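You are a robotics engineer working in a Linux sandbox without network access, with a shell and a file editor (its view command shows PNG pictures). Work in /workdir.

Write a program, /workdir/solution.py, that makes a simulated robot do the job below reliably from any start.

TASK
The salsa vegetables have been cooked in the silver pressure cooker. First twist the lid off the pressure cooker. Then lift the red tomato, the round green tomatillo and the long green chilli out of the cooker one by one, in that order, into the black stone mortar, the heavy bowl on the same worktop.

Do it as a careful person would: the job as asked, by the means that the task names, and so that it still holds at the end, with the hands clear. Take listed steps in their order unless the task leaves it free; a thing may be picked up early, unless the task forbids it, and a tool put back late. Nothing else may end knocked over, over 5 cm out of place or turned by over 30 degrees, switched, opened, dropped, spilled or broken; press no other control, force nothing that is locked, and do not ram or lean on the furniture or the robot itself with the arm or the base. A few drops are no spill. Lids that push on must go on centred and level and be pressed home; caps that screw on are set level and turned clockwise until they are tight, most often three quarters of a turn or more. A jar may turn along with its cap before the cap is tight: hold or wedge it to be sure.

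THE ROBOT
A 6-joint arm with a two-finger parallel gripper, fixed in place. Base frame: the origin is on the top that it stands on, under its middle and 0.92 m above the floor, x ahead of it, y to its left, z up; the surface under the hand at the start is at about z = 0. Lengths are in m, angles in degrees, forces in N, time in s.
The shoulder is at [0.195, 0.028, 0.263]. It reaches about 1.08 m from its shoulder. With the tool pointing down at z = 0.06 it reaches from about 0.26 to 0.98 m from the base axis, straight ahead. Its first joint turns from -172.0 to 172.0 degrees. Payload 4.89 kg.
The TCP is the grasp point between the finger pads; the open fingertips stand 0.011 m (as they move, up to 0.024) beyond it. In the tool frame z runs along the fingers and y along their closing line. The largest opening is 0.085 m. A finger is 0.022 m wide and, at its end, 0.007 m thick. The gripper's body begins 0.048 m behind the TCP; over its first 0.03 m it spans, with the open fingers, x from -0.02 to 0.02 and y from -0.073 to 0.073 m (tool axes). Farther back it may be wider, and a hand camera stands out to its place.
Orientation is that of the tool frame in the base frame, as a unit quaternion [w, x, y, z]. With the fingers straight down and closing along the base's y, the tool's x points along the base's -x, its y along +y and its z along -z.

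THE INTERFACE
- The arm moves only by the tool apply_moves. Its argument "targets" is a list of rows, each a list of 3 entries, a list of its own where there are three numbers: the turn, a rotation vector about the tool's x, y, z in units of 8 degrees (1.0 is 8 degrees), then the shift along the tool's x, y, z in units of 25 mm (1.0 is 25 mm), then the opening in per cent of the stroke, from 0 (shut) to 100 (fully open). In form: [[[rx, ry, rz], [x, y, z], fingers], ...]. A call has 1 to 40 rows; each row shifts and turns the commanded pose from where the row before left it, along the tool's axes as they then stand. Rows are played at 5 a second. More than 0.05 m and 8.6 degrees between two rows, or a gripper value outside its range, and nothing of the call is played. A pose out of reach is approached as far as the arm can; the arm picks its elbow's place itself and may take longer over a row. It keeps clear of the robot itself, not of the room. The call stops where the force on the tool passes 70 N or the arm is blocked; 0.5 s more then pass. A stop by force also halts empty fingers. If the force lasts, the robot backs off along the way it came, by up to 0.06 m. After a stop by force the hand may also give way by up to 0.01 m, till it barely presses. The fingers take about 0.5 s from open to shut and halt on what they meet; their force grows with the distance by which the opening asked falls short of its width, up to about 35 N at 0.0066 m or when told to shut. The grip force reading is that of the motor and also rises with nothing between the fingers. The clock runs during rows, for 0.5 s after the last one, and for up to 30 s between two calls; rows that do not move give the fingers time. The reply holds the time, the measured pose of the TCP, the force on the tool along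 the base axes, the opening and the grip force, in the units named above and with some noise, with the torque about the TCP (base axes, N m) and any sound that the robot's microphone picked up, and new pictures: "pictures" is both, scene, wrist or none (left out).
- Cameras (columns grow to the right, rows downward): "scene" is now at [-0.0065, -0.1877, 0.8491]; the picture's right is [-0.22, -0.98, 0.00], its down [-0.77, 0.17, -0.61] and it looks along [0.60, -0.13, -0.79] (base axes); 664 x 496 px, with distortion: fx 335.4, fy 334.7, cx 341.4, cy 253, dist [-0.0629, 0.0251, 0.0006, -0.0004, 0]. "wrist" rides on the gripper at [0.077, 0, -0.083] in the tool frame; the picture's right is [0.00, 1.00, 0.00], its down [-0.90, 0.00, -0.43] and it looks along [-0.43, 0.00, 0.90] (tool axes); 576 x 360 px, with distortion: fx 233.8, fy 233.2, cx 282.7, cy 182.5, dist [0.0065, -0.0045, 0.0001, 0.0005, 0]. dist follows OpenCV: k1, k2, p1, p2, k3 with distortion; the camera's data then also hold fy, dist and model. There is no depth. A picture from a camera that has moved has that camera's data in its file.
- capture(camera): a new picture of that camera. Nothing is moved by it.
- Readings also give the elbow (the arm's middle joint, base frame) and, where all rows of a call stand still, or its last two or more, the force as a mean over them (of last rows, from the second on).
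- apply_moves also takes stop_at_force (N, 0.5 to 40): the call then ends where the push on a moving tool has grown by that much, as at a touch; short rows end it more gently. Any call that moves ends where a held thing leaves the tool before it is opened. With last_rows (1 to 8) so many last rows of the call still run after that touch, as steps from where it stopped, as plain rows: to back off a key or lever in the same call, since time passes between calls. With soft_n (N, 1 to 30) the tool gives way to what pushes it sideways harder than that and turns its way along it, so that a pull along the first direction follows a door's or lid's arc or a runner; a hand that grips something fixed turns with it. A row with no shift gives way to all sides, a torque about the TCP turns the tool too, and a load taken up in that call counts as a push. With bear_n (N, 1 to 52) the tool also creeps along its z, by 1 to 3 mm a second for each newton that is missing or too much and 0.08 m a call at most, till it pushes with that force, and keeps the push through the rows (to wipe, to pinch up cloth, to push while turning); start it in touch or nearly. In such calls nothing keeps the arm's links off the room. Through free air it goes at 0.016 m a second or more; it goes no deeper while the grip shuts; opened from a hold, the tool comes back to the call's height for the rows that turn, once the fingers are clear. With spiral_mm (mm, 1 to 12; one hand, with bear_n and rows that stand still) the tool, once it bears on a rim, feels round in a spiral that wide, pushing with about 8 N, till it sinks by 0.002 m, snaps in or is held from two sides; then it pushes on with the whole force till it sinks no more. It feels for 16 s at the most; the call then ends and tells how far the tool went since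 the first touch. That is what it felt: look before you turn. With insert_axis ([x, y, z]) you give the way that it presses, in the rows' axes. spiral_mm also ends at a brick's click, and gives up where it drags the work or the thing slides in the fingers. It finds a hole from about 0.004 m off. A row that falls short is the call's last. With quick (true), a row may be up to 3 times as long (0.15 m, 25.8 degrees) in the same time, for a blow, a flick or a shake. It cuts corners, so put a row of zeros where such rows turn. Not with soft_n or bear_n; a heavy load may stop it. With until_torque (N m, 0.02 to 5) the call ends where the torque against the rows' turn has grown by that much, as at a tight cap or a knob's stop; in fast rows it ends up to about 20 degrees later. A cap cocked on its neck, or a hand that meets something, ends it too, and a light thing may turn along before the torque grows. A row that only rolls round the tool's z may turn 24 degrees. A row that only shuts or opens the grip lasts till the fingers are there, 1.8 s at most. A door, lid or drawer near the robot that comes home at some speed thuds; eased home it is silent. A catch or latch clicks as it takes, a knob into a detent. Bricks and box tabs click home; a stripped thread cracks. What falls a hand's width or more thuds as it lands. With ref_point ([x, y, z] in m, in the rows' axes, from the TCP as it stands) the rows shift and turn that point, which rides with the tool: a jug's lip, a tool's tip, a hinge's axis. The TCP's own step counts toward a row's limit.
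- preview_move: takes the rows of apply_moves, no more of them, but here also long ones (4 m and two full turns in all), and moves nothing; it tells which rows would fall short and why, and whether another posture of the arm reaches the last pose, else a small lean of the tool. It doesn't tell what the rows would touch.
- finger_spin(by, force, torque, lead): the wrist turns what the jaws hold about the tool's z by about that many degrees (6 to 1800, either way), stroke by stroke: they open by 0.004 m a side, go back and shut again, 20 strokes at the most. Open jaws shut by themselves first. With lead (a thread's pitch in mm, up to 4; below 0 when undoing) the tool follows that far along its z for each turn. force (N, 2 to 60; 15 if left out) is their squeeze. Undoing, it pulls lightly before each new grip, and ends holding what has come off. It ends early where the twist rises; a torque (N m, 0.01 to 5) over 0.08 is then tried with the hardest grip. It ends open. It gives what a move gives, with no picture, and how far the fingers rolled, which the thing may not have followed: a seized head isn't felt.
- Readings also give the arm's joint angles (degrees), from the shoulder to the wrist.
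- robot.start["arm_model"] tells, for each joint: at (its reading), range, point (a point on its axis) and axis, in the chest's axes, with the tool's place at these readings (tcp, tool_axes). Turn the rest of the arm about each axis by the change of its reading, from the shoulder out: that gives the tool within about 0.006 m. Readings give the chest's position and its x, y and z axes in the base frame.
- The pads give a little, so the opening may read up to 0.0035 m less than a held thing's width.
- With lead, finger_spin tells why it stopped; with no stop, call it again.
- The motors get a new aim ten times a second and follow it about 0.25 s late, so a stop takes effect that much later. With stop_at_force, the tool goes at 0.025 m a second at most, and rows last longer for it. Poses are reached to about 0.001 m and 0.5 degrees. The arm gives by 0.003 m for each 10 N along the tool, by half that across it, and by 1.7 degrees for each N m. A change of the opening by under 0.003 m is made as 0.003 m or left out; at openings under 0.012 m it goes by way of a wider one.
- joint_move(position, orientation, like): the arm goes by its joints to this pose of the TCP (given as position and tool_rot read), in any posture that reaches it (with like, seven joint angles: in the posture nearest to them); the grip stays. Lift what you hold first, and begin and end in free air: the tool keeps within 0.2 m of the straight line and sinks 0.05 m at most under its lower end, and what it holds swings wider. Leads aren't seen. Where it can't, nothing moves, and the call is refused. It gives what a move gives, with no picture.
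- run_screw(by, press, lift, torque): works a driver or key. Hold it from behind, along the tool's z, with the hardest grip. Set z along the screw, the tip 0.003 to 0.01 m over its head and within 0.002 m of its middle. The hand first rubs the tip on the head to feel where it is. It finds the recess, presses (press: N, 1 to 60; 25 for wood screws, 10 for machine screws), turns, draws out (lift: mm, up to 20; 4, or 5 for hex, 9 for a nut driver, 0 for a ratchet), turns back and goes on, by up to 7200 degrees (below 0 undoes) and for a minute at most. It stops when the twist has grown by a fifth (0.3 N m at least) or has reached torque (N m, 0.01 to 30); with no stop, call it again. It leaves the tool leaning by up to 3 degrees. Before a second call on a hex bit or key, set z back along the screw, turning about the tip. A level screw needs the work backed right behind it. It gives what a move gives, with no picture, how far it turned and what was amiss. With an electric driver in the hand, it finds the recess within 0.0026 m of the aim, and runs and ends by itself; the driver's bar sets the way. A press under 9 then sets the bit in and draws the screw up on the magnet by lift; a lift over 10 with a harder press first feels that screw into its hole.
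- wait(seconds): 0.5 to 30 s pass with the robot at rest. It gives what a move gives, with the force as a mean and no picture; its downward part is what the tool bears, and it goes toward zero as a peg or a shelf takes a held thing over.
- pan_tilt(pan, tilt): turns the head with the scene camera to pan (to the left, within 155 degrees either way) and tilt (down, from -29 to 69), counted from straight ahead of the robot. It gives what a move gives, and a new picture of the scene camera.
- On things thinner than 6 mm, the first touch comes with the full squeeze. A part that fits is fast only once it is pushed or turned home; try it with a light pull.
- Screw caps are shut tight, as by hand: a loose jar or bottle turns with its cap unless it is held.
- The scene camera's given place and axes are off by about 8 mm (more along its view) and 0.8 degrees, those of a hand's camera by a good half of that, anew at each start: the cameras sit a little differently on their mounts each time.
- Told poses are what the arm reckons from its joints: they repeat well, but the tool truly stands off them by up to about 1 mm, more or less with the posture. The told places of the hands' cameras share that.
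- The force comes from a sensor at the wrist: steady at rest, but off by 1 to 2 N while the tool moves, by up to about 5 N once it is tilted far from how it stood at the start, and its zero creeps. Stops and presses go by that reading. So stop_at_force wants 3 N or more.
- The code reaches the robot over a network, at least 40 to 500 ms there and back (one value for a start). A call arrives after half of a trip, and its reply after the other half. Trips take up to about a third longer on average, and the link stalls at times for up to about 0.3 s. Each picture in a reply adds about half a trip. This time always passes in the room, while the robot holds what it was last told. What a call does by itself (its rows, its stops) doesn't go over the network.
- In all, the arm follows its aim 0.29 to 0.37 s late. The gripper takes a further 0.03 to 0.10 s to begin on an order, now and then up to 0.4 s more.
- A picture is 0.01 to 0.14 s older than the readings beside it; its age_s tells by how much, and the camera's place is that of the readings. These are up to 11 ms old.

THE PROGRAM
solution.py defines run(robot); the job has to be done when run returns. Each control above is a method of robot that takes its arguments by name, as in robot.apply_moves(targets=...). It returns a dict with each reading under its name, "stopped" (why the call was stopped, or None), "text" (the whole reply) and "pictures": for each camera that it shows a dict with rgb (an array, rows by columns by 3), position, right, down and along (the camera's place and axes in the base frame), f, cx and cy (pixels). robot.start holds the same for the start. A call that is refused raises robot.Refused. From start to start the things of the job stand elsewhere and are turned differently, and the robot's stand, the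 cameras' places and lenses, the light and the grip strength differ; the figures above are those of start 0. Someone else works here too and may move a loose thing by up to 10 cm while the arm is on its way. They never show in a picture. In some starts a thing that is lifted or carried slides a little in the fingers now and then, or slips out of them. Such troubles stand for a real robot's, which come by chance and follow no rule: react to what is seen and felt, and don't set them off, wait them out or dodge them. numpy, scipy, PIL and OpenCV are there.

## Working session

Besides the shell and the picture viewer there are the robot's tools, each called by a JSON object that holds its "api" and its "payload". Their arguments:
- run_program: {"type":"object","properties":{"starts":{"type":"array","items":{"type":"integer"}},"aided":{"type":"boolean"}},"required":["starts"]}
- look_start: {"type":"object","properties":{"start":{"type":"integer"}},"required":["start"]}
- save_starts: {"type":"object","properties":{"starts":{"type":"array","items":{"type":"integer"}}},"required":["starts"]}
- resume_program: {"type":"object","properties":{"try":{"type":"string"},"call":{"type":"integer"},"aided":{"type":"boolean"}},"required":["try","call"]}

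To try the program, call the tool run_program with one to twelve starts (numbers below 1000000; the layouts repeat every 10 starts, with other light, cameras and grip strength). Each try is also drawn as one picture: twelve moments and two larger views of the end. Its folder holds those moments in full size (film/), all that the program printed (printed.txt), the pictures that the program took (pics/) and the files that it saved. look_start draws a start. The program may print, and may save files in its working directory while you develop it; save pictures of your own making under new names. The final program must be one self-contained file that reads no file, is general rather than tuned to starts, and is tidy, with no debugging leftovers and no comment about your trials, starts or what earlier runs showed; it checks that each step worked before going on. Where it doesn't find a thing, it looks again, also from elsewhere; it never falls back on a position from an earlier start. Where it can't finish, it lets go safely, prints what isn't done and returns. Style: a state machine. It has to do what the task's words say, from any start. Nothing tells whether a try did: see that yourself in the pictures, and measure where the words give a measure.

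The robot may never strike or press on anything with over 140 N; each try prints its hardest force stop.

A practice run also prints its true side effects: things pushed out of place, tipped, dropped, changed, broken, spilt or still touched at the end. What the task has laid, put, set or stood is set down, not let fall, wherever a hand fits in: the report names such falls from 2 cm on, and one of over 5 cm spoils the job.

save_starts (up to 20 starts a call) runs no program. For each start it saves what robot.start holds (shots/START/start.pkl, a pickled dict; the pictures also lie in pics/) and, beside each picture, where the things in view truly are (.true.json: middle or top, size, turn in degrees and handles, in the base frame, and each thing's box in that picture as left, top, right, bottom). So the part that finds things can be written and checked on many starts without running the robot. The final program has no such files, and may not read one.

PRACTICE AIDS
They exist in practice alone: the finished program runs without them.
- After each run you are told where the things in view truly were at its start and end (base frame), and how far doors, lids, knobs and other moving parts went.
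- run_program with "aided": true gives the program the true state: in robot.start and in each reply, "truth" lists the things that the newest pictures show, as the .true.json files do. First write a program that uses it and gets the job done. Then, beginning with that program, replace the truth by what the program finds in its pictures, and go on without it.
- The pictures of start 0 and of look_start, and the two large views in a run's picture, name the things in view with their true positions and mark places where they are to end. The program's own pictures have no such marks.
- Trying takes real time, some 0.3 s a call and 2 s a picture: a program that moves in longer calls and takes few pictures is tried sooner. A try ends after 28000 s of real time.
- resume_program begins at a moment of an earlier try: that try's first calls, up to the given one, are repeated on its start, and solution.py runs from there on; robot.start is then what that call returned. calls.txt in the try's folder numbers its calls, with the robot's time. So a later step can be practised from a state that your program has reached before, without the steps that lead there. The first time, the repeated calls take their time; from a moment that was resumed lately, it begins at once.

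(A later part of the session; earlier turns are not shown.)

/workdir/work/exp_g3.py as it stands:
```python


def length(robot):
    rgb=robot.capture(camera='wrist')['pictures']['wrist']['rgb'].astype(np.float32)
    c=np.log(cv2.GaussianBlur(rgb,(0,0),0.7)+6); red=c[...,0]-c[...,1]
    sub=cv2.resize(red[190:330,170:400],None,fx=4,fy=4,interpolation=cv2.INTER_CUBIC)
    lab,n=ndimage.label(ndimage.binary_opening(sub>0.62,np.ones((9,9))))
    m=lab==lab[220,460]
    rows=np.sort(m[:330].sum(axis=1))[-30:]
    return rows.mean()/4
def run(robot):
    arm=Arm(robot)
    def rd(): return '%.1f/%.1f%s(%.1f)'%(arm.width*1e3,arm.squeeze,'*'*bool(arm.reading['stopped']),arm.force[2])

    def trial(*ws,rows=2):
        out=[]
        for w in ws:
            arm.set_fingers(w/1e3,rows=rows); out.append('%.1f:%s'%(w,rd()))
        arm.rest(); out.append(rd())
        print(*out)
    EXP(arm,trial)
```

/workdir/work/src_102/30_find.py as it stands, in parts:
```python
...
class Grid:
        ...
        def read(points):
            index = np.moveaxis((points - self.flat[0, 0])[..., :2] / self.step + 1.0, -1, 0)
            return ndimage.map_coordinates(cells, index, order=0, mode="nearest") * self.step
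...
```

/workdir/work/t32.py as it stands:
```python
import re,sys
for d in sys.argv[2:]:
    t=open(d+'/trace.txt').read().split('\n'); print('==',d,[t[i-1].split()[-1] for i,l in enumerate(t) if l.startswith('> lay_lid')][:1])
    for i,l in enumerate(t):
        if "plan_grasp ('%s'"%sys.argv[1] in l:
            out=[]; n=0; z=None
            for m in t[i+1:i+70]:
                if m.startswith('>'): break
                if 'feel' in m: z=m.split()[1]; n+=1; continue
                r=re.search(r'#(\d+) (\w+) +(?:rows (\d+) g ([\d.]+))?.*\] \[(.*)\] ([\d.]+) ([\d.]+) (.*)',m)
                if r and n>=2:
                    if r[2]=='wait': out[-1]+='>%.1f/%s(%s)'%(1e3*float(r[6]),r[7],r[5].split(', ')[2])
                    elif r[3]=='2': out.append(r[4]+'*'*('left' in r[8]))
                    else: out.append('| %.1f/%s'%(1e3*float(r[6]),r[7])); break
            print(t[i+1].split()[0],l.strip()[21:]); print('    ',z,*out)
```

```bash
cd /workdir; python work/t32.py tomato runs/104_start62; awk '/plan_grasp \(.tomato/{p=1} /^> check_mortar/{p=0} p' runs/104_start62/trace.txt | cut -c1-200 | head -150
```

```text
== runs/104_start62 []
#16  [0.3942, 0.0755, 0.023], -165, [0.3942, 0.0755, 0.0244], [[0.0, -0.0, 0.0], 105.0], 0.085, 'merit', 0.005)
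     False 68.0>68.7/1.8(1.2) 75.3 67.3*>68.1/1.0(-0.8) 74.6 66.6>67.5/2.4(0.2) 73.9 65.9>67.5/2.6(0.8) | 66.0/0.0
#61  [0.3943, 0.0752, 0.023], -163, [0.3944, 0.0748, 0.0244], [[14.0, 4.0, -0.0], -73.0], 0.085, 'merit', 0.0043)
     False 68.0>68.4/1.2(0.9) 75.3 67.3>68.1/1.7(0.4) 74.6 66.6>67.5/2.4(1.5) 73.9 65.9>67.2/3.0(3.2) | 67.2/1.5
#120  [0.3817, 0.3844, 0.023], 75, [0.3819, 0.3845, 0.0244], [[-0.0, 10.0, 0.0], 165.0], 0.085, 'merit', -0.0006)
     True 85.0 68.0>68.7/1.6(4.5) 75.3 67.3>67.2/0.1(-0.3) 73.0 65.0>66.0/1.6(1.6) 73.0 65.0>65.7/2.6(2.1) | 64.8/0.0
#185  [0.3802, 0.3842, 0.023], 73, [0.3825, 0.3846, 0.0276], [[-5.0, 27.0, 0.0], -14.0], 0.085, 'merit', -0.0017)
     True 85.0 68.0>68.1/0.1(-1.4) 73.6 65.6>66.3/1.7(-0.6) 73.0 65.0>66.0/2.7(-0.3) | 65.1/0.1
#246  [0.3724, 0.3732, 0.023], 69, [0.3733, 0.3729, 0.0241], [[15.0, 37.0, -0.0], 159.0], 0.085, 'merit', -0.0041)
     True 85.0 68.0>68.4/0.2(-0.8) 73.6 65.6>65.7/1.0(-0.3) 73.0 65.0>65.7/0.3(-0.4)
#300  [0.3723, 0.3722, 0.023], 66, [0.376, 0.3732, 0.0321], [[-6.0, 22.0, 0.0], -116.0], 0.0652, 'merit', -0.0053)
     False 45.3>45.6/1.2(-0.4) 52.6 44.6>45.6/3.5(0.0) | 45.6/3.3
    plan_grasp ('tomato', [0.3942, 0.0755, 0.023], -165, [0.3942, 0.0755, 0.0244], [[0.0, -0.0, 0.0], 105.0], 0.085, 'merit', 0.005)
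     #16 apply rows 16 g 85.0  226.7 [0.3938, 0.0758, 0.3023] [-0.1, 0.0, -0.4] 0.0852 0.0  
     #17 apply rows 2 g 85.0  227.8 [0.394, 0.0758, 0.2992] [-0.1, -0.1, -0.3] 0.0852 0.0  
     #18 apply rows 3 g 85.0  229.2 [0.3939, 0.0758, 0.2596] [0.0, -0.3, 0.1] 0.0852 0.1  
     #19 apply rows 40 g 85.0 {'stop_at_force': 6.0} 237.9 [0.3944, 0.0757, 0.0594] [-0.4, -0.4, 0.1] 0.0852 0.1  
     #20 apply rows 5 g 85.0 {'stop_at_force': 6.0} 239.6 [0.3941, 0.0758, 0.0343] [-0.1, -0.6, 0.0] 0.0852 0.1  
   feel False 239.6 [0.3941, 0.0758, 0.0343] [-0.1, -0.6, 0.0] 0.0852 0.1
     #21 apply rows 5 g 85.0 {'stop_at_force': 4.0} 241.3 [0.394, 0.0758, 0.0245] [-0.1, -0.1, -0.3] 0.0852 0.1  
   feel False 241.3 [0.394, 0.0758, 0.0245] [-0.1, -0.1, -0.3] 0.0852 0.1
     #22 apply rows 2 g 68.0  242.6 [0.394, 0.0758, 0.0248] [-0.6, 0.1, 1.2] 0.0693 1.5  
     #23 wait  {'seconds': 0.5} 243.7 [0.394, 0.0758, 0.0248] [-0.5, -0.2, 1.2] 0.0687 1.8  
     #24 apply rows 2 g 75.3  245.0 [0.394, 0.0758, 0.0248] [-0.4, -0.2, 0.1] 0.0756 0.1  
     #25 apply rows 2 g 67.3  246.7 [0.394, 0.0758, 0.0245] [-0.3, -0.1, -1.1] 0.0681 0.2 stopped in row 2: the held thing left the too 
     #26 wait  {'seconds': 0.5} 247.8 [0.394, 0.0758, 0.0244] [-0.1, 0.0, -0.8] 0.0681 1.0  
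     #27 apply rows 2 g 74.6  249.1 [0.394, 0.0758, 0.0244] [0.0, 0.1, -0.5] 0.0747 0.0  
     #28 apply rows 2 g 66.6  250.4 [0.394, 0.0758, 0.0246] [-0.3, 0.0, -0.1] 0.0675 2.3  
     #29 wait  {'seconds': 0.5} 251.5 [0.394, 0.0758, 0.0246] [-0.2, 0.0, 0.2] 0.0675 2.4  
     #30 apply rows 2 g 73.9  252.8 [0.394, 0.0758, 0.0246] [-0.2, 0.0, -0.5] 0.0744 0.2  
     #31 apply rows 2 g 65.9  254.1 [0.394, 0.0758, 0.0249] [-0.2, 0.0, 0.2] 0.0675 2.6  
     #32 wait  {'seconds': 0.5} 255.2 [0.394, 0.0758, 0.0249] [-0.2, -0.1, 0.8] 0.0675 2.6  
   grip None 255.2 [0.394, 0.0758, 0.0249] [-0.2, -0.1, 0.8] 0.0675 2.6
     #33 apply rows 5 g 65.9  256.9 [0.3939, 0.076, 0.0543] [-0.2, -0.6, -0.6] 0.066 0.0 stopped in row 5: the held thing left the too 
     #34 wait  {'seconds': 0.5} 257.9 [0.3939, 0.076, 0.0543] [-0.2, -0.3, -0.8] 0.066 0.0  
     #35 apply rows 2 g 62.7  259.1 [0.3939, 0.076, 0.0543] [-0.2, -0.4, -0.7] 0.0627 0.2  
     #36 apply rows 2 g 59.5  260.2 [0.3939, 0.076, 0.0542] [-0.5, -0.3, -1.0] 0.06 0.1  
> withdraw 260.2
     #37 apply rows 15 g 59.5  263.9 [0.394, 0.0761, 0.2601] [-0.1, -0.4, -1.3] 0.06 0.0  
    plan_grasp ('tomato', [0.3943, 0.0752, 0.023], -163, [0.3944, 0.0748, 0.0244], [[14.0, 4.0, -0.0], -73.0], 0.085, 'merit', 0.0043)
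     #61 apply rows 15 g 85.0  307.1 [0.3953, 0.0756, 0.2994] [-0.6, 0.7, 0.3] 0.0849 0.0  
     #62 apply rows 3 g 85.0  308.4 [0.3956, 0.0754, 0.2596] [-0.8, 0.5, 0.7] 0.0849 0.0  
     #63 apply rows 40 g 85.0 {'stop_at_force': 6.0} 317.2 [0.3954, 0.0755, 0.0609] [-1.1, 1.0, 0.7] 0.0849 0.2  
     #64 apply rows 5 g 85.0 {'stop_at_force': 6.0} 318.9 [0.3957, 0.0755, 0.0361] [-0.5, 0.7, 1.0] 0.0849 0.0  
   feel False 318.9 [0.3957, 0.0755, 0.0361] [-0.5, 0.7, 1.0] 0.0849 0.0
     #65 apply rows 6 g 85.0 {'stop_at_force': 4.0} 320.8 [0.3958, 0.0751, 0.0241] [-0.7, 0.4, 0.3] 0.0849 0.2  
   feel False 320.8 [0.3958, 0.0751, 0.0241] [-0.7, 0.4, 0.3] 0.0849 0.2
     #66 apply rows 2 g 68.0  322.5 [0.3957, 0.0751, 0.0242] [-1.1, 0.4, 0.8] 0.0684 1.3  
     #67 wait  {'seconds': 0.5} 323.6 [0.3957, 0.0751, 0.0242] [-1.0, 0.2, 0.9] 0.0684 1.2  
     #68 apply rows 2 g 75.3  324.9 [0.3957, 0.0751, 0.0241] [-0.8, 0.6, 0.3] 0.0753 0.1  
     #69 apply rows 2 g 67.3  326.6 [0.3957, 0.0751, 0.0241] [-1.0, 0.1, 0.6] 0.0681 0.9  
     #70 wait  {'seconds': 0.5} 327.7 [0.3957, 0.0751, 0.0241] [-0.9, 0.6, 0.4] 0.0681 1.7  
     #71 apply rows 2 g 74.6  329.0 [0.3957, 0.0751, 0.0241] [-0.6, 0.6, 0.3] 0.0747 0.0  
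     #72 apply rows 2 g 66.6  330.3 [0.3956, 0.0751, 0.0244] [-1.1, 0.5, 1.5] 0.0675 1.7  
     #73 wait  {'seconds': 0.5} 331.4 [0.3956, 0.0751, 0.0244] [-1.0, 0.4, 1.5] 0.0675 2.4  
     #74 apply rows 2 g 73.9  332.5 [0.3956, 0.0751, 0.0243] [-0.7, 0.5, 0.3] 0.0744 0.0  
     #75 apply rows 2 g 65.9  333.8 [0.3957, 0.075, 0.0246] [-1.2, 0.6, 3.4] 0.0672 3.0  
     #76 wait  {'seconds': 0.5} 334.8 [0.3957, 0.075, 0.0245] [-1.3, 0.8, 3.2] 0.0672 3.0  
   grip None 334.8 [0.3957, 0.075, 0.0245] [-1.3, 0.8, 3.2] 0.0672 3.0
     #77 apply rows 5 g 65.9  336.6 [0.3951, 0.0754, 0.0538] [-1.0, 0.1, -0.9] 0.0672 1.5  
     #78 apply rows 11 g 65.9  339.5 [0.3958, 0.0747, 0.2597] [-0.6, 0.6, -0.9] 0.0672 2.8  
     #79 apply rows 17 g 65.9  343.0 [0.5624, 0.1017, 0.2599] [-0.8, 0.2, -0.4] 0.0663 0.1 stopped in row 15: the held thing left the to 
     #80 wait  {'seconds': 0.5} 344.1 [0.5624, 0.1017, 0.2599] [-0.5, 0.0, -0.4] 0.0663 0.0  
     #81 apply rows 2 g 62.7  345.2 [0.5624, 0.1017, 0.2599] [-0.8, 0.2, -0.4] 0.0633 0.1  
     #82 apply rows 2 g 59.5  346.3 [0.5624, 0.1017, 0.2599] [-0.8, -0.1, -0.4] 0.0591 0.0  
> withdraw 346.3
    plan_grasp ('tomato', [0.3817, 0.3844, 0.023], 75, [0.3819, 0.3845, 0.0244], [[-0.0, 10.0, 0.0], 165.0], 0.085, 'merit', -0.0006)
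     #120 apply rows 19 g 85.0  418.1 [0.3813, 0.3842, 0.3001] [-0.6, 0.0, 0.3] 0.0852 0.2  
     #121 apply rows 3 g 85.0  419.4 [0.3816, 0.3843, 0.2598] [-0.8, 0.1, -0.2] 0.0852 0.1  
     #122 apply rows 40 g 85.0 {'stop_at_force': 6.0} 428.1 [0.3829, 0.3859, 0.0604] [-0.5, -0.2, -0.1] 0.0852 0.2  
     #123 apply rows 5 g 85.0 {'stop_at_force': 6.0} 429.8 [0.3832, 0.3867, 0.0347] [-0.6, -0.1, 0.2] 0.0852 0.0  
   feel False 429.8 [0.3832, 0.3867, 0.0347] [-0.6, -0.1, 0.2] 0.0852 0.0
     #124 apply rows 6 g 85.0 {'stop_at_force': 4.0} 431.9 [0.3822, 0.3843, 0.0268] [-0.7, -0.3, -0.1] 0.0852 0.1 stopped in row 6: the force on the tool chang 
   feel True 431.9 [0.3822, 0.3843, 0.0268] [-0.7, -0.3, -0.1] 0.0852 0.1
     #125 apply rows 2 g 85.0  433.0 [0.3824, 0.3846, 0.0287] [-0.6, -0.5, -0.7] 0.0852 0.1  
     #126 apply rows 2 g 68.0  434.3 [0.3827, 0.3849, 0.0307] [-0.6, 0.3, 4.5] 0.0687 1.4  
     #127 wait  {'seconds': 0.5} 435.3 [0.3827, 0.3849, 0.0307] [-0.5, 0.1, 4.5] 0.0687 1.6  
     #128 apply rows 2 g 75.3  437.1 [0.3828, 0.3848, 0.0307] [-0.7, -0.2, -0.5] 0.0753 0.1  
     #129 apply rows 2 g 67.3  438.4 [0.3828, 0.3848, 0.0309] [-0.2, 0.1, -0.1] 0.0672 0.3  
     #130 wait  {'seconds': 0.5} 439.4 [0.3827, 0.3848, 0.0309] [-0.6, -0.3, -0.3] 0.0672 0.1  
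     #131 apply rows 2 g 73.0  440.8 [0.3828, 0.3848, 0.0309] [-0.4, -0.6, -0.5] 0.0732 0.1  
     #132 apply rows 2 g 65.0  442.1 [0.3829, 0.3849, 0.0316] [-0.6, -0.5, 1.5] 0.066 1.8  
     #133 wait  {'seconds': 0.5} 443.1 [0.3829, 0.3849, 0.0316] [-0.3, -0.5, 1.6] 0.066 1.6  
     #134 apply rows 2 g 73.0  444.4 [0.3828, 0.3849, 0.0308] [-0.5, 0.0, -0.4] 0.0729 0.1  
     #135 apply rows 2 g 65.0  445.8 [0.3834, 0.3855, 0.0316] [-0.3, 0.6, 2.0] 0.0657 2.8  
     #136 wait  {'seconds': 0.5} 446.8 [0.3834, 0.3855, 0.0316] [-0.3, 0.4, 2.1] 0.0657 2.6  
   grip None 446.8 [0.3834, 0.3855, 0.0316] [-0.3, 0.4, 2.1] 0.0657 2.6
     #137 apply rows 5 g 65.0  448.0 [0.3817, 0.3846, 0.0488] [-0.7, -0.1, -1.1] 0.0648 0.0 stopped in row 4: the held thing left the too 
     #138 wait  {'seconds': 0.5} 449.1 [0.3818, 0.3846, 0.0489] [-0.7, 0.0, -1.1] 0.0648 0.1  
     #139 apply rows 2 g 61.8  450.2 [0.3818, 0.3846, 0.0488] [-0.6, -0.1, -1.0] 0.0621 0.1  
     #140 apply rows 2 g 58.6  451.3 [0.3818, 0.3846, 0.0489] [-0.5, 0.1, -0.8] 0.0591 0.9  
     #141 apply rows 3 g 58.6  452.6 [0.3828, 0.3846, 0.0612] [-0.6, -0.1, -1.1] 0.0588 0.1  
     #142 wait  {'seconds': 0.5} 453.7 [0.3828, 0.3847, 0.0611] [-0.6, -0.1, -1.2] 0.0588 0.1  
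     #143 apply rows 2 g 55.4  454.8 [0.3828, 0.3847, 0.0611] [-0.6, 0.3, -1.2] 0.0561 0.1  
     #144 apply rows 2 g 52.2  455.9 [0.3828, 0.3847, 0.0611] [-0.5, 0.2, -1.3] 0.0519 0.1  
> withdraw 455.9
     #145 apply rows 15 g 52.2  459.6 [0.383, 0.3849, 0.259] [-0.3, -0.2, -0.9] 0.0519 0.1  
    plan_grasp ('tomato', [0.3802, 0.3842, 0.023], 73, [0.3825, 0.3846, 0.0276], [[-5.0, 27.0, 0.0], -14.0], 0.085, 'merit', -0.0017)
     #185 apply rows 12 g 85.0  534.8 [0.3825, 0.384, 0.3004] [-1.4, 0.0, -1.0] 0.0849 0.1  
     #186 apply rows 3 g 85.0  536.1 [0.3821, 0.3843, 0.2603] [-1.7, 0.1, -0.7] 0.0849 0.0  
     #187 apply rows 40 g 85.0 {'stop_at_force': 6.0} 544.9 [0.3831, 0.3845, 0.0659] [-1.2, -0.6, -0.8] 0.0849 0.1  
     #188 apply rows 5 g 85.0 {'stop_at_force': 6.0} 546.6 [0.3834, 0.384, 0.0414] [-1.3, -0.5, -1.0] 0.0849 0.1  
   feel False 546.6 [0.3834, 0.384, 0.0414] [-1.3, -0.5, -1.0] 0.0849 0.1
     #189 apply rows 7 g 85.0 {'stop_at_force': 4.0} 548.5 [0.3835, 0.3837, 0.0324] [-1.1, -1.5, -0.2] 0.0849 0.1 stopped in row 7: the force on the tool chang 
   feel True 548.5 [0.3835, 0.3837, 0.0324] [-1.1, -1.5, -0.2] 0.0849 0.1
     #190 apply rows 2 g 85.0  549.6 [0.3827, 0.3838, 0.0354] [-1.5, -0.5, -1.3] 0.0849 0.0  
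     #191 apply rows 2 g 68.0  551.0 [0.3827, 0.3838, 0.0354] [-1.5, -0.3, -1.6] 0.0681 0.0  
     #192 wait  {'seconds': 0.5} 552.0 [0.3827, 0.3838, 0.0354] [-1.5, -0.2, -1.4] 0.0681 0.1  
     #193 apply rows 2 g 73.6  553.3 [0.3827, 0.3838, 0.0354] [-1.5, -0.3, -1.5] 0.0741 0.0  
     #194 apply rows 2 g 65.6  554.6 [0.3828, 0.3838, 0.0356] [-1.3, -0.2, -0.3] 0.0663 1.8  
     #195 wait  {'seconds': 0.5} 555.7 [0.3828, 0.3838, 0.0356] [-1.0, -0.3, -0.6] 0.0663 1.7  
     #196 apply rows 2 g 73.0  557.0 [0.3828, 0.3838, 0.0356] [-1.6, -0.3, -1.3] 0.0732 0.1  
     #197 apply rows 2 g 65.0  558.3 [0.383, 0.3838, 0.0358] [-1.5, -0.1, -0.5] 0.066 2.3  
     #198 wait  {'seconds': 0.5} 559.4 [0.383, 0.3838, 0.0358] [-1.1, -0.1, -0.3] 0.066 2.7  
   grip None 559.4 [0.383, 0.3838, 0.0358] [-1.1, -0.1, -0.3] 0.066 2.7
     #199 apply rows 5 g 65.0  560.8 [0.383, 0.384, 0.0625] [-1.3, 0.1, -1.5] 0.0651 0.1 stopped in row 5: the held thing left the too 
     #200 wait  {'seconds': 0.5} 561.8 [0.3831, 0.384, 0.0624] [-1.1, 0.1, -1.5] 0.0651 0.1  
     #201 apply rows 2 g 61.8  563.6 [0.3831, 0.384, 0.0624] [-1.4, 0.0, -1.9] 0.0624 0.1  
     #202 apply rows 2 g 58.6  564.7 [0.3831, 0.384, 0.0624] [-1.5, 0.0, -1.7] 0.0585 0.0  
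> withdraw 564.7
     #203 apply rows 4 g 58.6  566.2 [0.3966, 0.3863, 0.0892] [-1.4, -1.0, -1.3] 0.0585 0.0  
     #204 apply rows 13 g 58.6  569.5 [0.3966, 0.3867, 0.2598] [-1.3, -0.2, -1.5] 0.0585 0.1  
    plan_grasp ('tomato', [0.3724, 0.3732, 0.023], 69, [0.3733, 0.3729, 0.0241], [[15.0, 37.0, -0.0], 159.0], 0.085, 'merit', -0.0041)
     #246 apply rows 22 g 85.0  648.1 [0.3742, 0.3725, 0.3002] [-2.2, 0.8, 0.2] 0.0852 0.2  
     #247 apply rows 3 g 85.0  649.4 [0.3738, 0.3727, 0.2602] [-2.5, 0.7, -0.2] 0.0852 0.0  
     #248 apply rows 40 g 85.0 {'stop_at_force': 6.0} 658.1 [0.3743, 0.3714, 0.0614] [-2.5, 0.7, 0.1] 0.0852 0.0  
     #249 apply rows 5 g 85.0 {'stop_at_force': 6.0} 659.9 [0.3737, 0.3718, 0.0361] [-2.5, 0.4, 0.2] 0.0852 0.0  
   feel False 659.9 [0.3737, 0.3718, 0.0361] [-2.5, 0.4, 0.2] 0.0852 0.0
     #250 apply rows 6 g 85.0 {'stop_at_force': 4.0} 661.9 [0.3749, 0.3717, 0.0276] [-3.1, 0.2, 0.5] 0.0852 0.1 stopped in row 6: the force on the tool chang 
   feel True 661.9 [0.3749, 0.3717, 0.0276] [-3.1, 0.2, 0.5] 0.0852 0.1
     #251 apply rows 2 g 85.0  663.0 [0.3741, 0.3718, 0.0302] [-3.0, 0.6, -0.3] 0.0852 0.1  
     #252 apply rows 2 g 68.0  664.3 [0.3741, 0.3718, 0.0302] [-2.6, 0.6, -0.6] 0.0684 0.1  
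     #253 wait  {'seconds': 0.5} 665.4 [0.3741, 0.3718, 0.0302] [-2.8, 0.9, -0.8] 0.0684 0.2  
     #254 apply rows 2 g 73.6  667.1 [0.3741, 0.3718, 0.0302] [-2.8, 0.7, -0.5] 0.0744 0.0  
     #255 apply rows 2 g 65.6  668.4 [0.3742, 0.3718, 0.0303] [-2.5, 0.5, 0.0] 0.0657 1.0  
     #256 wait  {'seconds': 0.5} 669.5 [0.3742, 0.3718, 0.0303] [-2.8, 0.6, -0.3] 0.0657 1.0  
     #257 apply rows 2 g 73.0  670.8 [0.3742, 0.3718, 0.0303] [-3.0, 0.5, -0.3] 0.0735 0.2  
     #258 apply rows 2 g 65.0  672.1 [0.3742, 0.3718, 0.0303] [-2.7, 0.6, -0.3] 0.0657 0.5  
     #259 wait  {'seconds': 0.5} 673.1 [0.3742, 0.3718, 0.0303] [-2.9, 0.8, -0.4] 0.0657 0.3  
> withdraw 673.1
     #260 apply rows 4 g 65.0  674.6 [0.3926, 0.3651, 0.0531] [-3.1, 0.6, -0.6] 0.0657 0.1  
     #261 apply rows 15 g 65.0  678.4 [0.3932, 0.3631, 0.2596] [-2.9, 0.6, -0.8] 0.0657 0.0  
    plan_grasp ('tomato', [0.3723, 0.3722, 0.023], 66, [0.376, 0.3732, 0.0321], [[-6.0, 22.0, 0.0], -116.0], 0.0652, 'merit', -0.0053)
     #300 apply rows 25 g 65.2  753.6 [0.3764, 0.373, 0.2995] [-1.4, -0.3, -0.7] 0.0651 0.1  
     #301 apply rows 3 g 65.2  754.9 [0.3764, 0.3728, 0.2595] [-1.6, -0.4, -0.5] 0.0651 0.1  
     #302 apply rows 40 g 65.2 {'stop_at_force': 6.0} 763.6 [0.3783, 0.3735, 0.0631] [-1.8, -0.7, -0.7] 0.0651 0.1  
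     #303 apply rows 4 g 65.2 {'stop_at_force': 6.0} 765.1 [0.3763, 0.3729, 0.0434] [-1.8, -0.8, -0.4] 0.0651 0.1  
   feel False 765.1 [0.3763, 0.3729, 0.0434] [-1.8, -0.8, -0.4] 0.0651 0.1
     #304 apply rows 7 g 65.2 {'stop_at_force': 4.0} 767.2 [0.3761, 0.3732, 0.0315] [-1.9, -0.4, -0.5] 0.0651 0.0  
   feel False 767.2 [0.3761, 0.3732, 0.0315] [-1.9, -0.4, -0.5] 0.0651 0.0
     #305 apply rows 2 g 45.3  768.5 [0.3761, 0.3732, 0.0315] [-1.7, -0.6, -0.5] 0.0456 1.6  
     #306 wait  {'seconds': 0.5} 769.6 [0.3761, 0.3732, 0.0315] [-1.8, -0.6, -0.4] 0.0456 1.2  
     #307 apply rows 2 g 52.6  770.9 [0.3761, 0.3732, 0.0315] [-2.0, -0.5, -0.7] 0.0528 0.2  
     #308 apply rows 2 g 44.6  772.2 [0.3761, 0.3732, 0.0316] [-1.8, -0.4, -0.1] 0.0456 3.1  
     #309 wait  {'seconds': 0.5} 773.3 [0.3761, 0.3732, 0.0316] [-1.9, -0.4, 0.0] 0.0456 3.5  
   grip None 773.3 [0.3761, 0.3732, 0.0316] [-1.9, -0.4, 0.0] 0.0456 3.5
     #310 apply rows 5 g 44.6  775.0 [0.376, 0.373, 0.0614] [-2.1, -0.8, -2.0] 0.0456 3.3  
     #311 apply rows 10 g 44.6  777.7 [0.3756, 0.3719, 0.2601] [-1.5, -0.8, -2.4] 0.0456 2.9  
     #312 apply rows 31 g 44.6  784.6 [0.4162, 0.3769, 0.26] [-1.1, -0.3, -1.3] 0.0456 2.9  
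     #313 apply rows 13 g 44.6  788.0 [0.5671, 0.1068, 0.2594] [-0.6, -0.1, -1.3] 0.0456 2.8  
> deliver 788.0
     #314 apply rows 1 g 44.6  788.9 [0.5669, 0.107, 0.2594] [-0.7, 0.0, -1.5] 0.0456 2.8  
```

```bash
cd /workdir; cat > work/t40.py <<'E'
import re,sys,glob,os
for d in sorted(glob.glob('runs/*_start*')):
    n=int(os.path.basename(d)[:3])
    if n<int(sys.argv[1]) or not os.path.exists(d+'/trace.txt'): continue
    t=open(d+'/trace.txt').read().split('\n'); k=0
    for i,l in enumerate(t):
        if "plan_grasp ('tomato'" in l:
            k+=1; out=[]; nf=0; stage='approach'; res='?'; top=0; sq=[]
            cen=re.findall(r'\[([-\d., ]+)\]',l)[0].split(', '); op=float(re.search(r"([\d.]+), 'merit'",l)[1])
            for m in t[i+1:i+120]:
                if m.startswith('> withdraw'): res='FAIL'; break
                if m.startswith('> check_mortar'): res='ok'; break
                if 'plan_grasp' in m or m.startswith('> fetch'): res='rake'; break
                if 'plan_set_down' in m: stage='down'
                if m.startswith('   grip'): stage='carry'; continue
                if 'feel' in m: nf+=1; continue
                r=re.search(r'#(\d+) (\w+) +(?:rows (\d+) g ([\d.]+))?.*\[(.*)\] \[(.*)\] ([\d.]+) ([\d.]+) (.*)',m)
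                if not r: continue
                if stage=='approach' and nf>=2:
                    if r[2]=='wait' and out: out[-1]+='>%.1f/%s'%(1e3*float(r[7]),r[8])
                    elif r[3]=='2' and float(r[4])<op*1e3-1: out.append(r[4]+'*'*('left' in r[9]))
                elif stage=='carry' and r[2]=='apply':
                    if not sq or not sq[-1].endswith('!'): sq.append('%s%s'%(r[8],'@%.2f!'%float(r[5].split(', ')[2]) if 'left' in r[9] and float(r[8])<0.8 else ''))
            out=[o for o in out if '>' in o]
            if res!='rake': print(os.path.basename(d),k,'top' if float(cen[2])<0.025 else 'pot','ends ' if op>0.08 else 'cross',res,' '.join(out),'|',' '.join(sq[:7]))
E
python work/t40.py 70 > work/t40.txt; wc -l work/t40.txt; echo; grep -v ' 1 pot ends  ok' work/t40.txt | cut -c1-190 | tail -120
```

```text
92 work/t40.txt

080_start43 1 pot ends  FAIL 67.9>68.4/5.0 | 4.4 3.1 0.1@0.26!
080_start43 2 top cross FAIL 45.2*>44.4/0.2 44.5>44.4/0.3 43.3>43.9/0.9 43.3>43.9/0.7 | 
080_start43 3 top cross FAIL 45.2>45.1/0.0 43.3>44.4/2.5 43.3*>43.9/0.1 43.3>43.9/0.1 | 
080_start43 4 top cross FAIL 45.2>45.1/0.1 43.3>43.2/0.0 | 
080_start43 5 top cross FAIL 45.2>45.1/0.1 43.3>43.2/0.1 | 
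080_start43 6 top cross FAIL 45.2>45.1/0.0 43.3>43.2/0.1 | 
080_start43 7 top cross FAIL 45.2>45.1/0.1 43.3>43.2/0.0 | 
080_start43 8 top cross FAIL 45.2>45.1/0.1 43.3>43.2/0.1 | 
080_start43 9 top cross FAIL 45.2>44.9/0.0 43.3>43.9/0.1 | 
080_start43 10 top cross FAIL 45.2>45.1/0.1 43.3>43.2/0.0 | 
080_start43 11 top cross FAIL 45.2>45.1/0.0 43.3>43.2/0.1 | 
080_start43 12 top cross FAIL 45.2>45.1/0.0 43.3>43.2/0.0 | 
080_start43 13 top cross FAIL 45.2>45.1/0.0 43.3>43.2/0.1 | 
080_start43 14 top cross ? 45.2>45.1/0.1 43.3>43.2/0.1 | 
095_start43 1 top ends  ok 67.9>68.9/4.5 | 4.1 3.6 3.0 3.7 3.0 3.1
096_start41 1 pot ends  FAIL 66.6*>67.7/1.3 65.9>67.2/1.8 65.2>66.0/4.4 | 3.8 3.8 0.1 0.0 0.0 0.0 0.1
096_start41 2 top ends  FAIL 66.6>67.2/0.3 65.0>65.2/0.4 | 
096_start41 3 top ends  FAIL 66.6>67.2/1.1 65.9>66.4/0.3 65.0>65.6/0.4 | 
096_start41 4 top ends  FAIL 66.6>67.2/0.0 65.0>65.2/0.0 | 
096_start41 5 top ends  FAIL  | 
096_start41 6 top ends  FAIL  | 
096_start41 7 top ends  FAIL  | 
096_start41 8 top ends  FAIL  | 
096_start41 9 top ends  FAIL  | 
096_start41 10 top ends  FAIL  | 
096_start41 11 top ends  FAIL  | 
096_start41 12 top ends  FAIL  | 
096_start41 13 top ends  FAIL  | 
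096_start41 14 top ends  FAIL  | 
096_start42 1 pot ends  FAIL 67.7*>68.4/1.4 67.0>68.0/2.8 | 1.8 1.9 0.2 0.0 0.1 0.0 0.1
096_start42 2 top ends  FAIL 67.7>68.8/1.6 67.0>67.7/0.5 65.0*>65.5/1.6 65.0>64.4/3.3 | 
096_start42 3 top ends  FAIL 67.7>68.4/0.9 67.0>67.1/0.1 65.0>65.5/1.7 65.0>66.1/0.8 65.0>65.5/1.8 65.0>65.5/1.0 65.0>65.5/0.5 | 
096_start42 4 top ends  FAIL 67.7>68.8/1.3 67.0>67.7/0.1 65.0>66.1/1.2 65.0>64.4/3.7 | 
096_start42 5 top ends  FAIL 67.7>68.8/1.3 67.0>67.1/0.0 65.0>65.5/1.8 65.0>66.1/1.5 65.0>65.5/1.7 65.0>66.1/1.5 65.0>64.4/3.7 | 
096_start42 6 top ends  FAIL 67.7>68.8/3.1 | 0.1 0.1 0.0
096_start42 7 top ends  FAIL 67.7>68.8/3.3 | 0.0 0.0 0.0
096_start42 8 top ends  FAIL 67.7>68.8/3.2 | 0.1 0.1 0.2
096_start42 9 top ends  FAIL 67.7>68.8/3.4 | 0.0 0.0 0.1
096_start42 10 top ends  FAIL 67.7>68.8/3.6 | 0.0 0.1 0.1
096_start42 11 top ends  FAIL 67.7>68.8/3.3 | 0.0 0.1 0.0
096_start42 12 top ends  FAIL 67.7>69.1/4.4 | 0.0 0.1 0.0
096_start42 13 top ends  FAIL 67.7>69.1/3.8 | 0.0 0.1 0.1
096_start42 14 top ends  FAIL 67.7>68.8/2.8 | 0.0 0.1 0.0
096_start45 1 pot ends  FAIL 66.2>68.9/4.7 | 4.3 4.6 0.1 0.1 0.1 0.0 0.1
096_start45 2 top ends  ok 66.2>68.9/5.5 | 5.0 4.8 4.4 4.7 4.0 3.8
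096_start46 1 pot ends  FAIL 67.7*>69.1/3.0 | 2.0 2.5 0.0 0.1 0.0 0.1 0.1
096_start47 1 pot ends  FAIL 67.0>69.2/3.9 | 3.7 3.5 0.1 0.1 0.0 0.2 0.1
096_start47 2 top ends  FAIL 67.0>68.5/3.5 | 0.1@0.05!
096_start47 3 top ends  ok 67.0>68.7/3.7 | 3.2 3.1 3.1 2.8 3.0 3.2
096_start50 1 pot ends  FAIL 66.2>68.9/4.8 | 4.6 4.7 0.2 0.0 0.1 0.1 0.0
096_start50 2 top ends  FAIL 66.2>68.3/3.9 | 2.9 3.5 0.1@0.26!
096_start50 3 top ends  ok 66.2>68.0/4.1 | 3.6 3.5 3.6 3.7 3.2 2.9
101_start41 1 pot ends  FAIL 66.6*>67.7/1.8 65.9>67.2/2.7 | 1.4 1.9 0.2 0.2 0.1 0.1 0.1
101_start41 2 top ends  FAIL 66.6>67.2/0.1 65.0>65.2/0.7 | 
101_start41 3 top ends  FAIL 66.6>67.2/0.2 65.0>65.2/0.6 | 
101_start41 4 top ends  FAIL 66.6>67.2/0.0 65.0>65.2/0.1 | 
101_start41 5 top ends  FAIL 66.6>67.2/0.1 65.0>65.2/0.0 | 
101_start41 6 top ends  FAIL 66.6>67.2/0.0 65.0>65.2/0.2 | 
101_start41 7 top cross ok 44.4>47.6/10.9 | 11.4 11.6 11.4 11.4 11.6 11.8
101_start42 1 pot ends  FAIL 67.7*>68.4/1.5 67.0>68.0/2.1 66.3*>67.1/0.7 65.6>65.5/4.1 | 2.8 4.1 0.0 0.2 0.1 0.1 0.1
101_start42 2 top ends  FAIL 67.7>68.0/0.0 65.3>66.1/0.0 65.0>64.8/0.1 | 
101_start42 3 top ends  FAIL 67.7>68.0/0.1 65.3>66.1/0.1 65.0>64.8/0.1 | 
101_start42 4 top cross ok 45.1>46.4/3.9 | 3.8 3.3 4.0 3.6 3.5 3.5
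101_start47 1 pot ends  FAIL 67.0>69.2/4.3 | 3.7 3.3 0.0 0.1 0.1 0.0 0.1
101_start47 2 top ends  FAIL 67.0>67.2/0.0 65.0>65.2/0.1 | 
101_start47 3 top ends  ok 67.0>67.6/0.9 66.3>67.2/1.6 65.6>66.8/2.2 65.0>66.8/2.8 | 2.9 2.8 2.2 2.3 2.5 2.6
101_start48 1 pot ends  FAIL 66.2*>67.7/2.7 | 3.1 2.5 0.1 0.0 0.2 0.1 0.1
101_start49 1 pot ends  FAIL 66.5>68.3/5.1 | 4.4 4.8 0.0 0.2 0.0 0.1 0.0
101_start49 2 top ends  ok 66.5>68.9/5.7 | 5.8 5.0 5.4 5.1 5.1 4.8
101_start53 1 pot ends  FAIL 67.9>69.7/3.1 | 3.1 2.8 0.2 0.1 0.1 0.0 0.1
101_start53 2 top ends  ok 67.9>68.0/0.2 65.5*>66.4/1.6 65.0>65.9/2.8 | 2.2 2.3 2.8 1.9 2.1 2.3
104_start62 1 top ends  FAIL 68.0>68.7/1.8 67.3*>68.1/1.0 66.6>67.5/2.4 65.9>67.5/2.6 | 0.0@0.05!
104_start62 2 top ends  FAIL 68.0>68.4/1.2 67.3>68.1/1.7 66.6>67.5/2.4 65.9>67.2/3.0 | 1.5 2.8 0.1@0.26!
104_start62 3 top ends  FAIL 68.0>68.7/1.6 67.3>67.2/0.1 65.0>66.0/1.6 65.0>65.7/2.6 | 0.0@0.05!
104_start62 4 top ends  FAIL 68.0>68.1/0.1 65.6>66.3/1.7 65.0>66.0/2.7 | 0.1@0.06!
104_start62 5 top ends  FAIL 68.0>68.4/0.2 65.6>65.7/1.0 65.0>65.7/0.3 | 
104_start62 6 top cross ok 45.3>45.6/1.2 44.6>45.6/3.5 | 3.3 2.9 2.9 2.8 2.8 3.1
```

```bash
cd /workdir; grep ' 1 pot ends  ok' work/t40.txt | cut -c1-150 | tail -45; cat work/fault.py; cat work/mkexp.sh
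```

```text
080_start34 1 pot ends  ok 67.1>69.2/4.5 | 3.6 3.9 3.5 3.6 3.8 3.6
080_start41 1 pot ends  ok 66.6*>68.0/3.3 | 3.2 2.3 2.4 2.6 2.7 3.0
080_start42 1 pot ends  ok 67.8>69.7/3.1 | 3.0 2.6 3.0 3.1 2.8 2.7
080_start45 1 pot ends  ok 66.2>68.9/5.2 | 4.2 4.4 4.4 4.3 4.4 4.0
080_start46 1 pot ends  ok 67.7*>68.8/2.4 67.0*>68.0/1.6 66.3>67.7/2.6 | 2.7 2.4 1.8 2.2 2.1 1.5
080_start47 1 pot ends  ok 67.0>69.2/4.3 | 4.0 3.4 3.7 3.9 3.4 3.5
080_start48 1 pot ends  ok 66.2*>67.7/2.9 | 2.8 3.3 3.0 2.1 2.7 2.5
080_start49 1 pot ends  ok 66.4>68.9/4.2 | 3.7 3.7 3.8 4.0 4.0 3.6
080_start50 1 pot ends  ok 66.3>68.9/5.3 | 4.8 4.4 4.6 5.0 4.4 5.1
080_start51 1 pot ends  ok 66.9>69.3/4.3 | 3.4 3.9 3.8 3.4 3.9 3.7
080_start53 1 pot ends  ok 67.9>69.7/2.8 | 2.3 2.5 2.3 2.2 2.6 2.7
094_start43 1 pot ends  ok 67.9*>68.4/0.9 67.2>67.9/2.2 66.5>67.2/4.9 | 3.7 3.5 4.1 2.8 3.4 3.1
103_start62 1 pot ends  ok 67.5>69.3/3.3 | 3.4 2.8 2.8 3.0 2.9 3.2
103_start67 1 pot ends  ok 66.6>68.5/5.3 | 5.0 4.7 4.4 4.8 4.1 3.8 2.3
103_start70 1 pot ends  ok 66.2>68.9/5.4 | 4.5 5.0 4.1 4.6 4.4 4.5


def FAULT(job,r):
    """Let go of the lid and of vegetables part-way, to practise the recovery."""
    rng=np.random.default_rng(int(abs(r.start['position'][0]*1e4+r.start['pictures']['wrist']['f']*1e3))+SEED)
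    arm=job.arm; carry=job.carry; done=set()
    def faulty(goal,rot=None,step=0.02):
        what='lid' if job.held is LID else job.held.kind.name
        d=apart(goal,arm.aim[0])
        if what in WHAT and what not in done and d>0.2 and rng.random()<WHAT[what]:
            poses=arm.line(goal,rot,step,spin=6.0)
            frac=rng.uniform(0.07,0.22)/d if what=='lid' else rng.uniform(0.05,0.95)
            k=max(1,int(frac*len(poses))); g=arm.grip
            rows=[]; p,R=arm.aim
            for i,(q,Q) in enumerate(poses[:k+3][:40]):
                rows.append([(Rotation.from_matrix(R.T@Q).as_rotvec(degrees=True)/8).tolist(),(R.T@(q-p)/0.025).tolist(),g if i<k else min(100,arm.width/0.00085+15)]); p,R=q,Q
            arm.reading=r.apply_moves(targets=rows); arm.aim=arm.position,arm.rot
            arm.grip=rows[-1][2]; arm.follow([arm.aim]*2); arm.grip=g; arm.follow([arm.aim]*3)
            print('FAULT',what,poses[k][0].round(3)); done.add(what)
            job.check_hold()
        if d>0.2: done.add(what)
        return carry(goal,rot,step)
    job.carry=faulty
#!/bin/bash
# usage: mkexp.sh  (EXP source on stdin)
cd /workdir
cat src/00_head.py src/10_arm.py work/exp_g3.py > solution.py
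cat >> solution.py <<'EOT'

import pickle as _pk
_K=Kinematics.__init__
def _KI(self,start):
    _K(self,start if 'arm_model' in start else _pk.load(open('/workdir/shots/3/start.pkl','rb')))
Kinematics.__init__=_KI
EOT
cat >> solution.py
```

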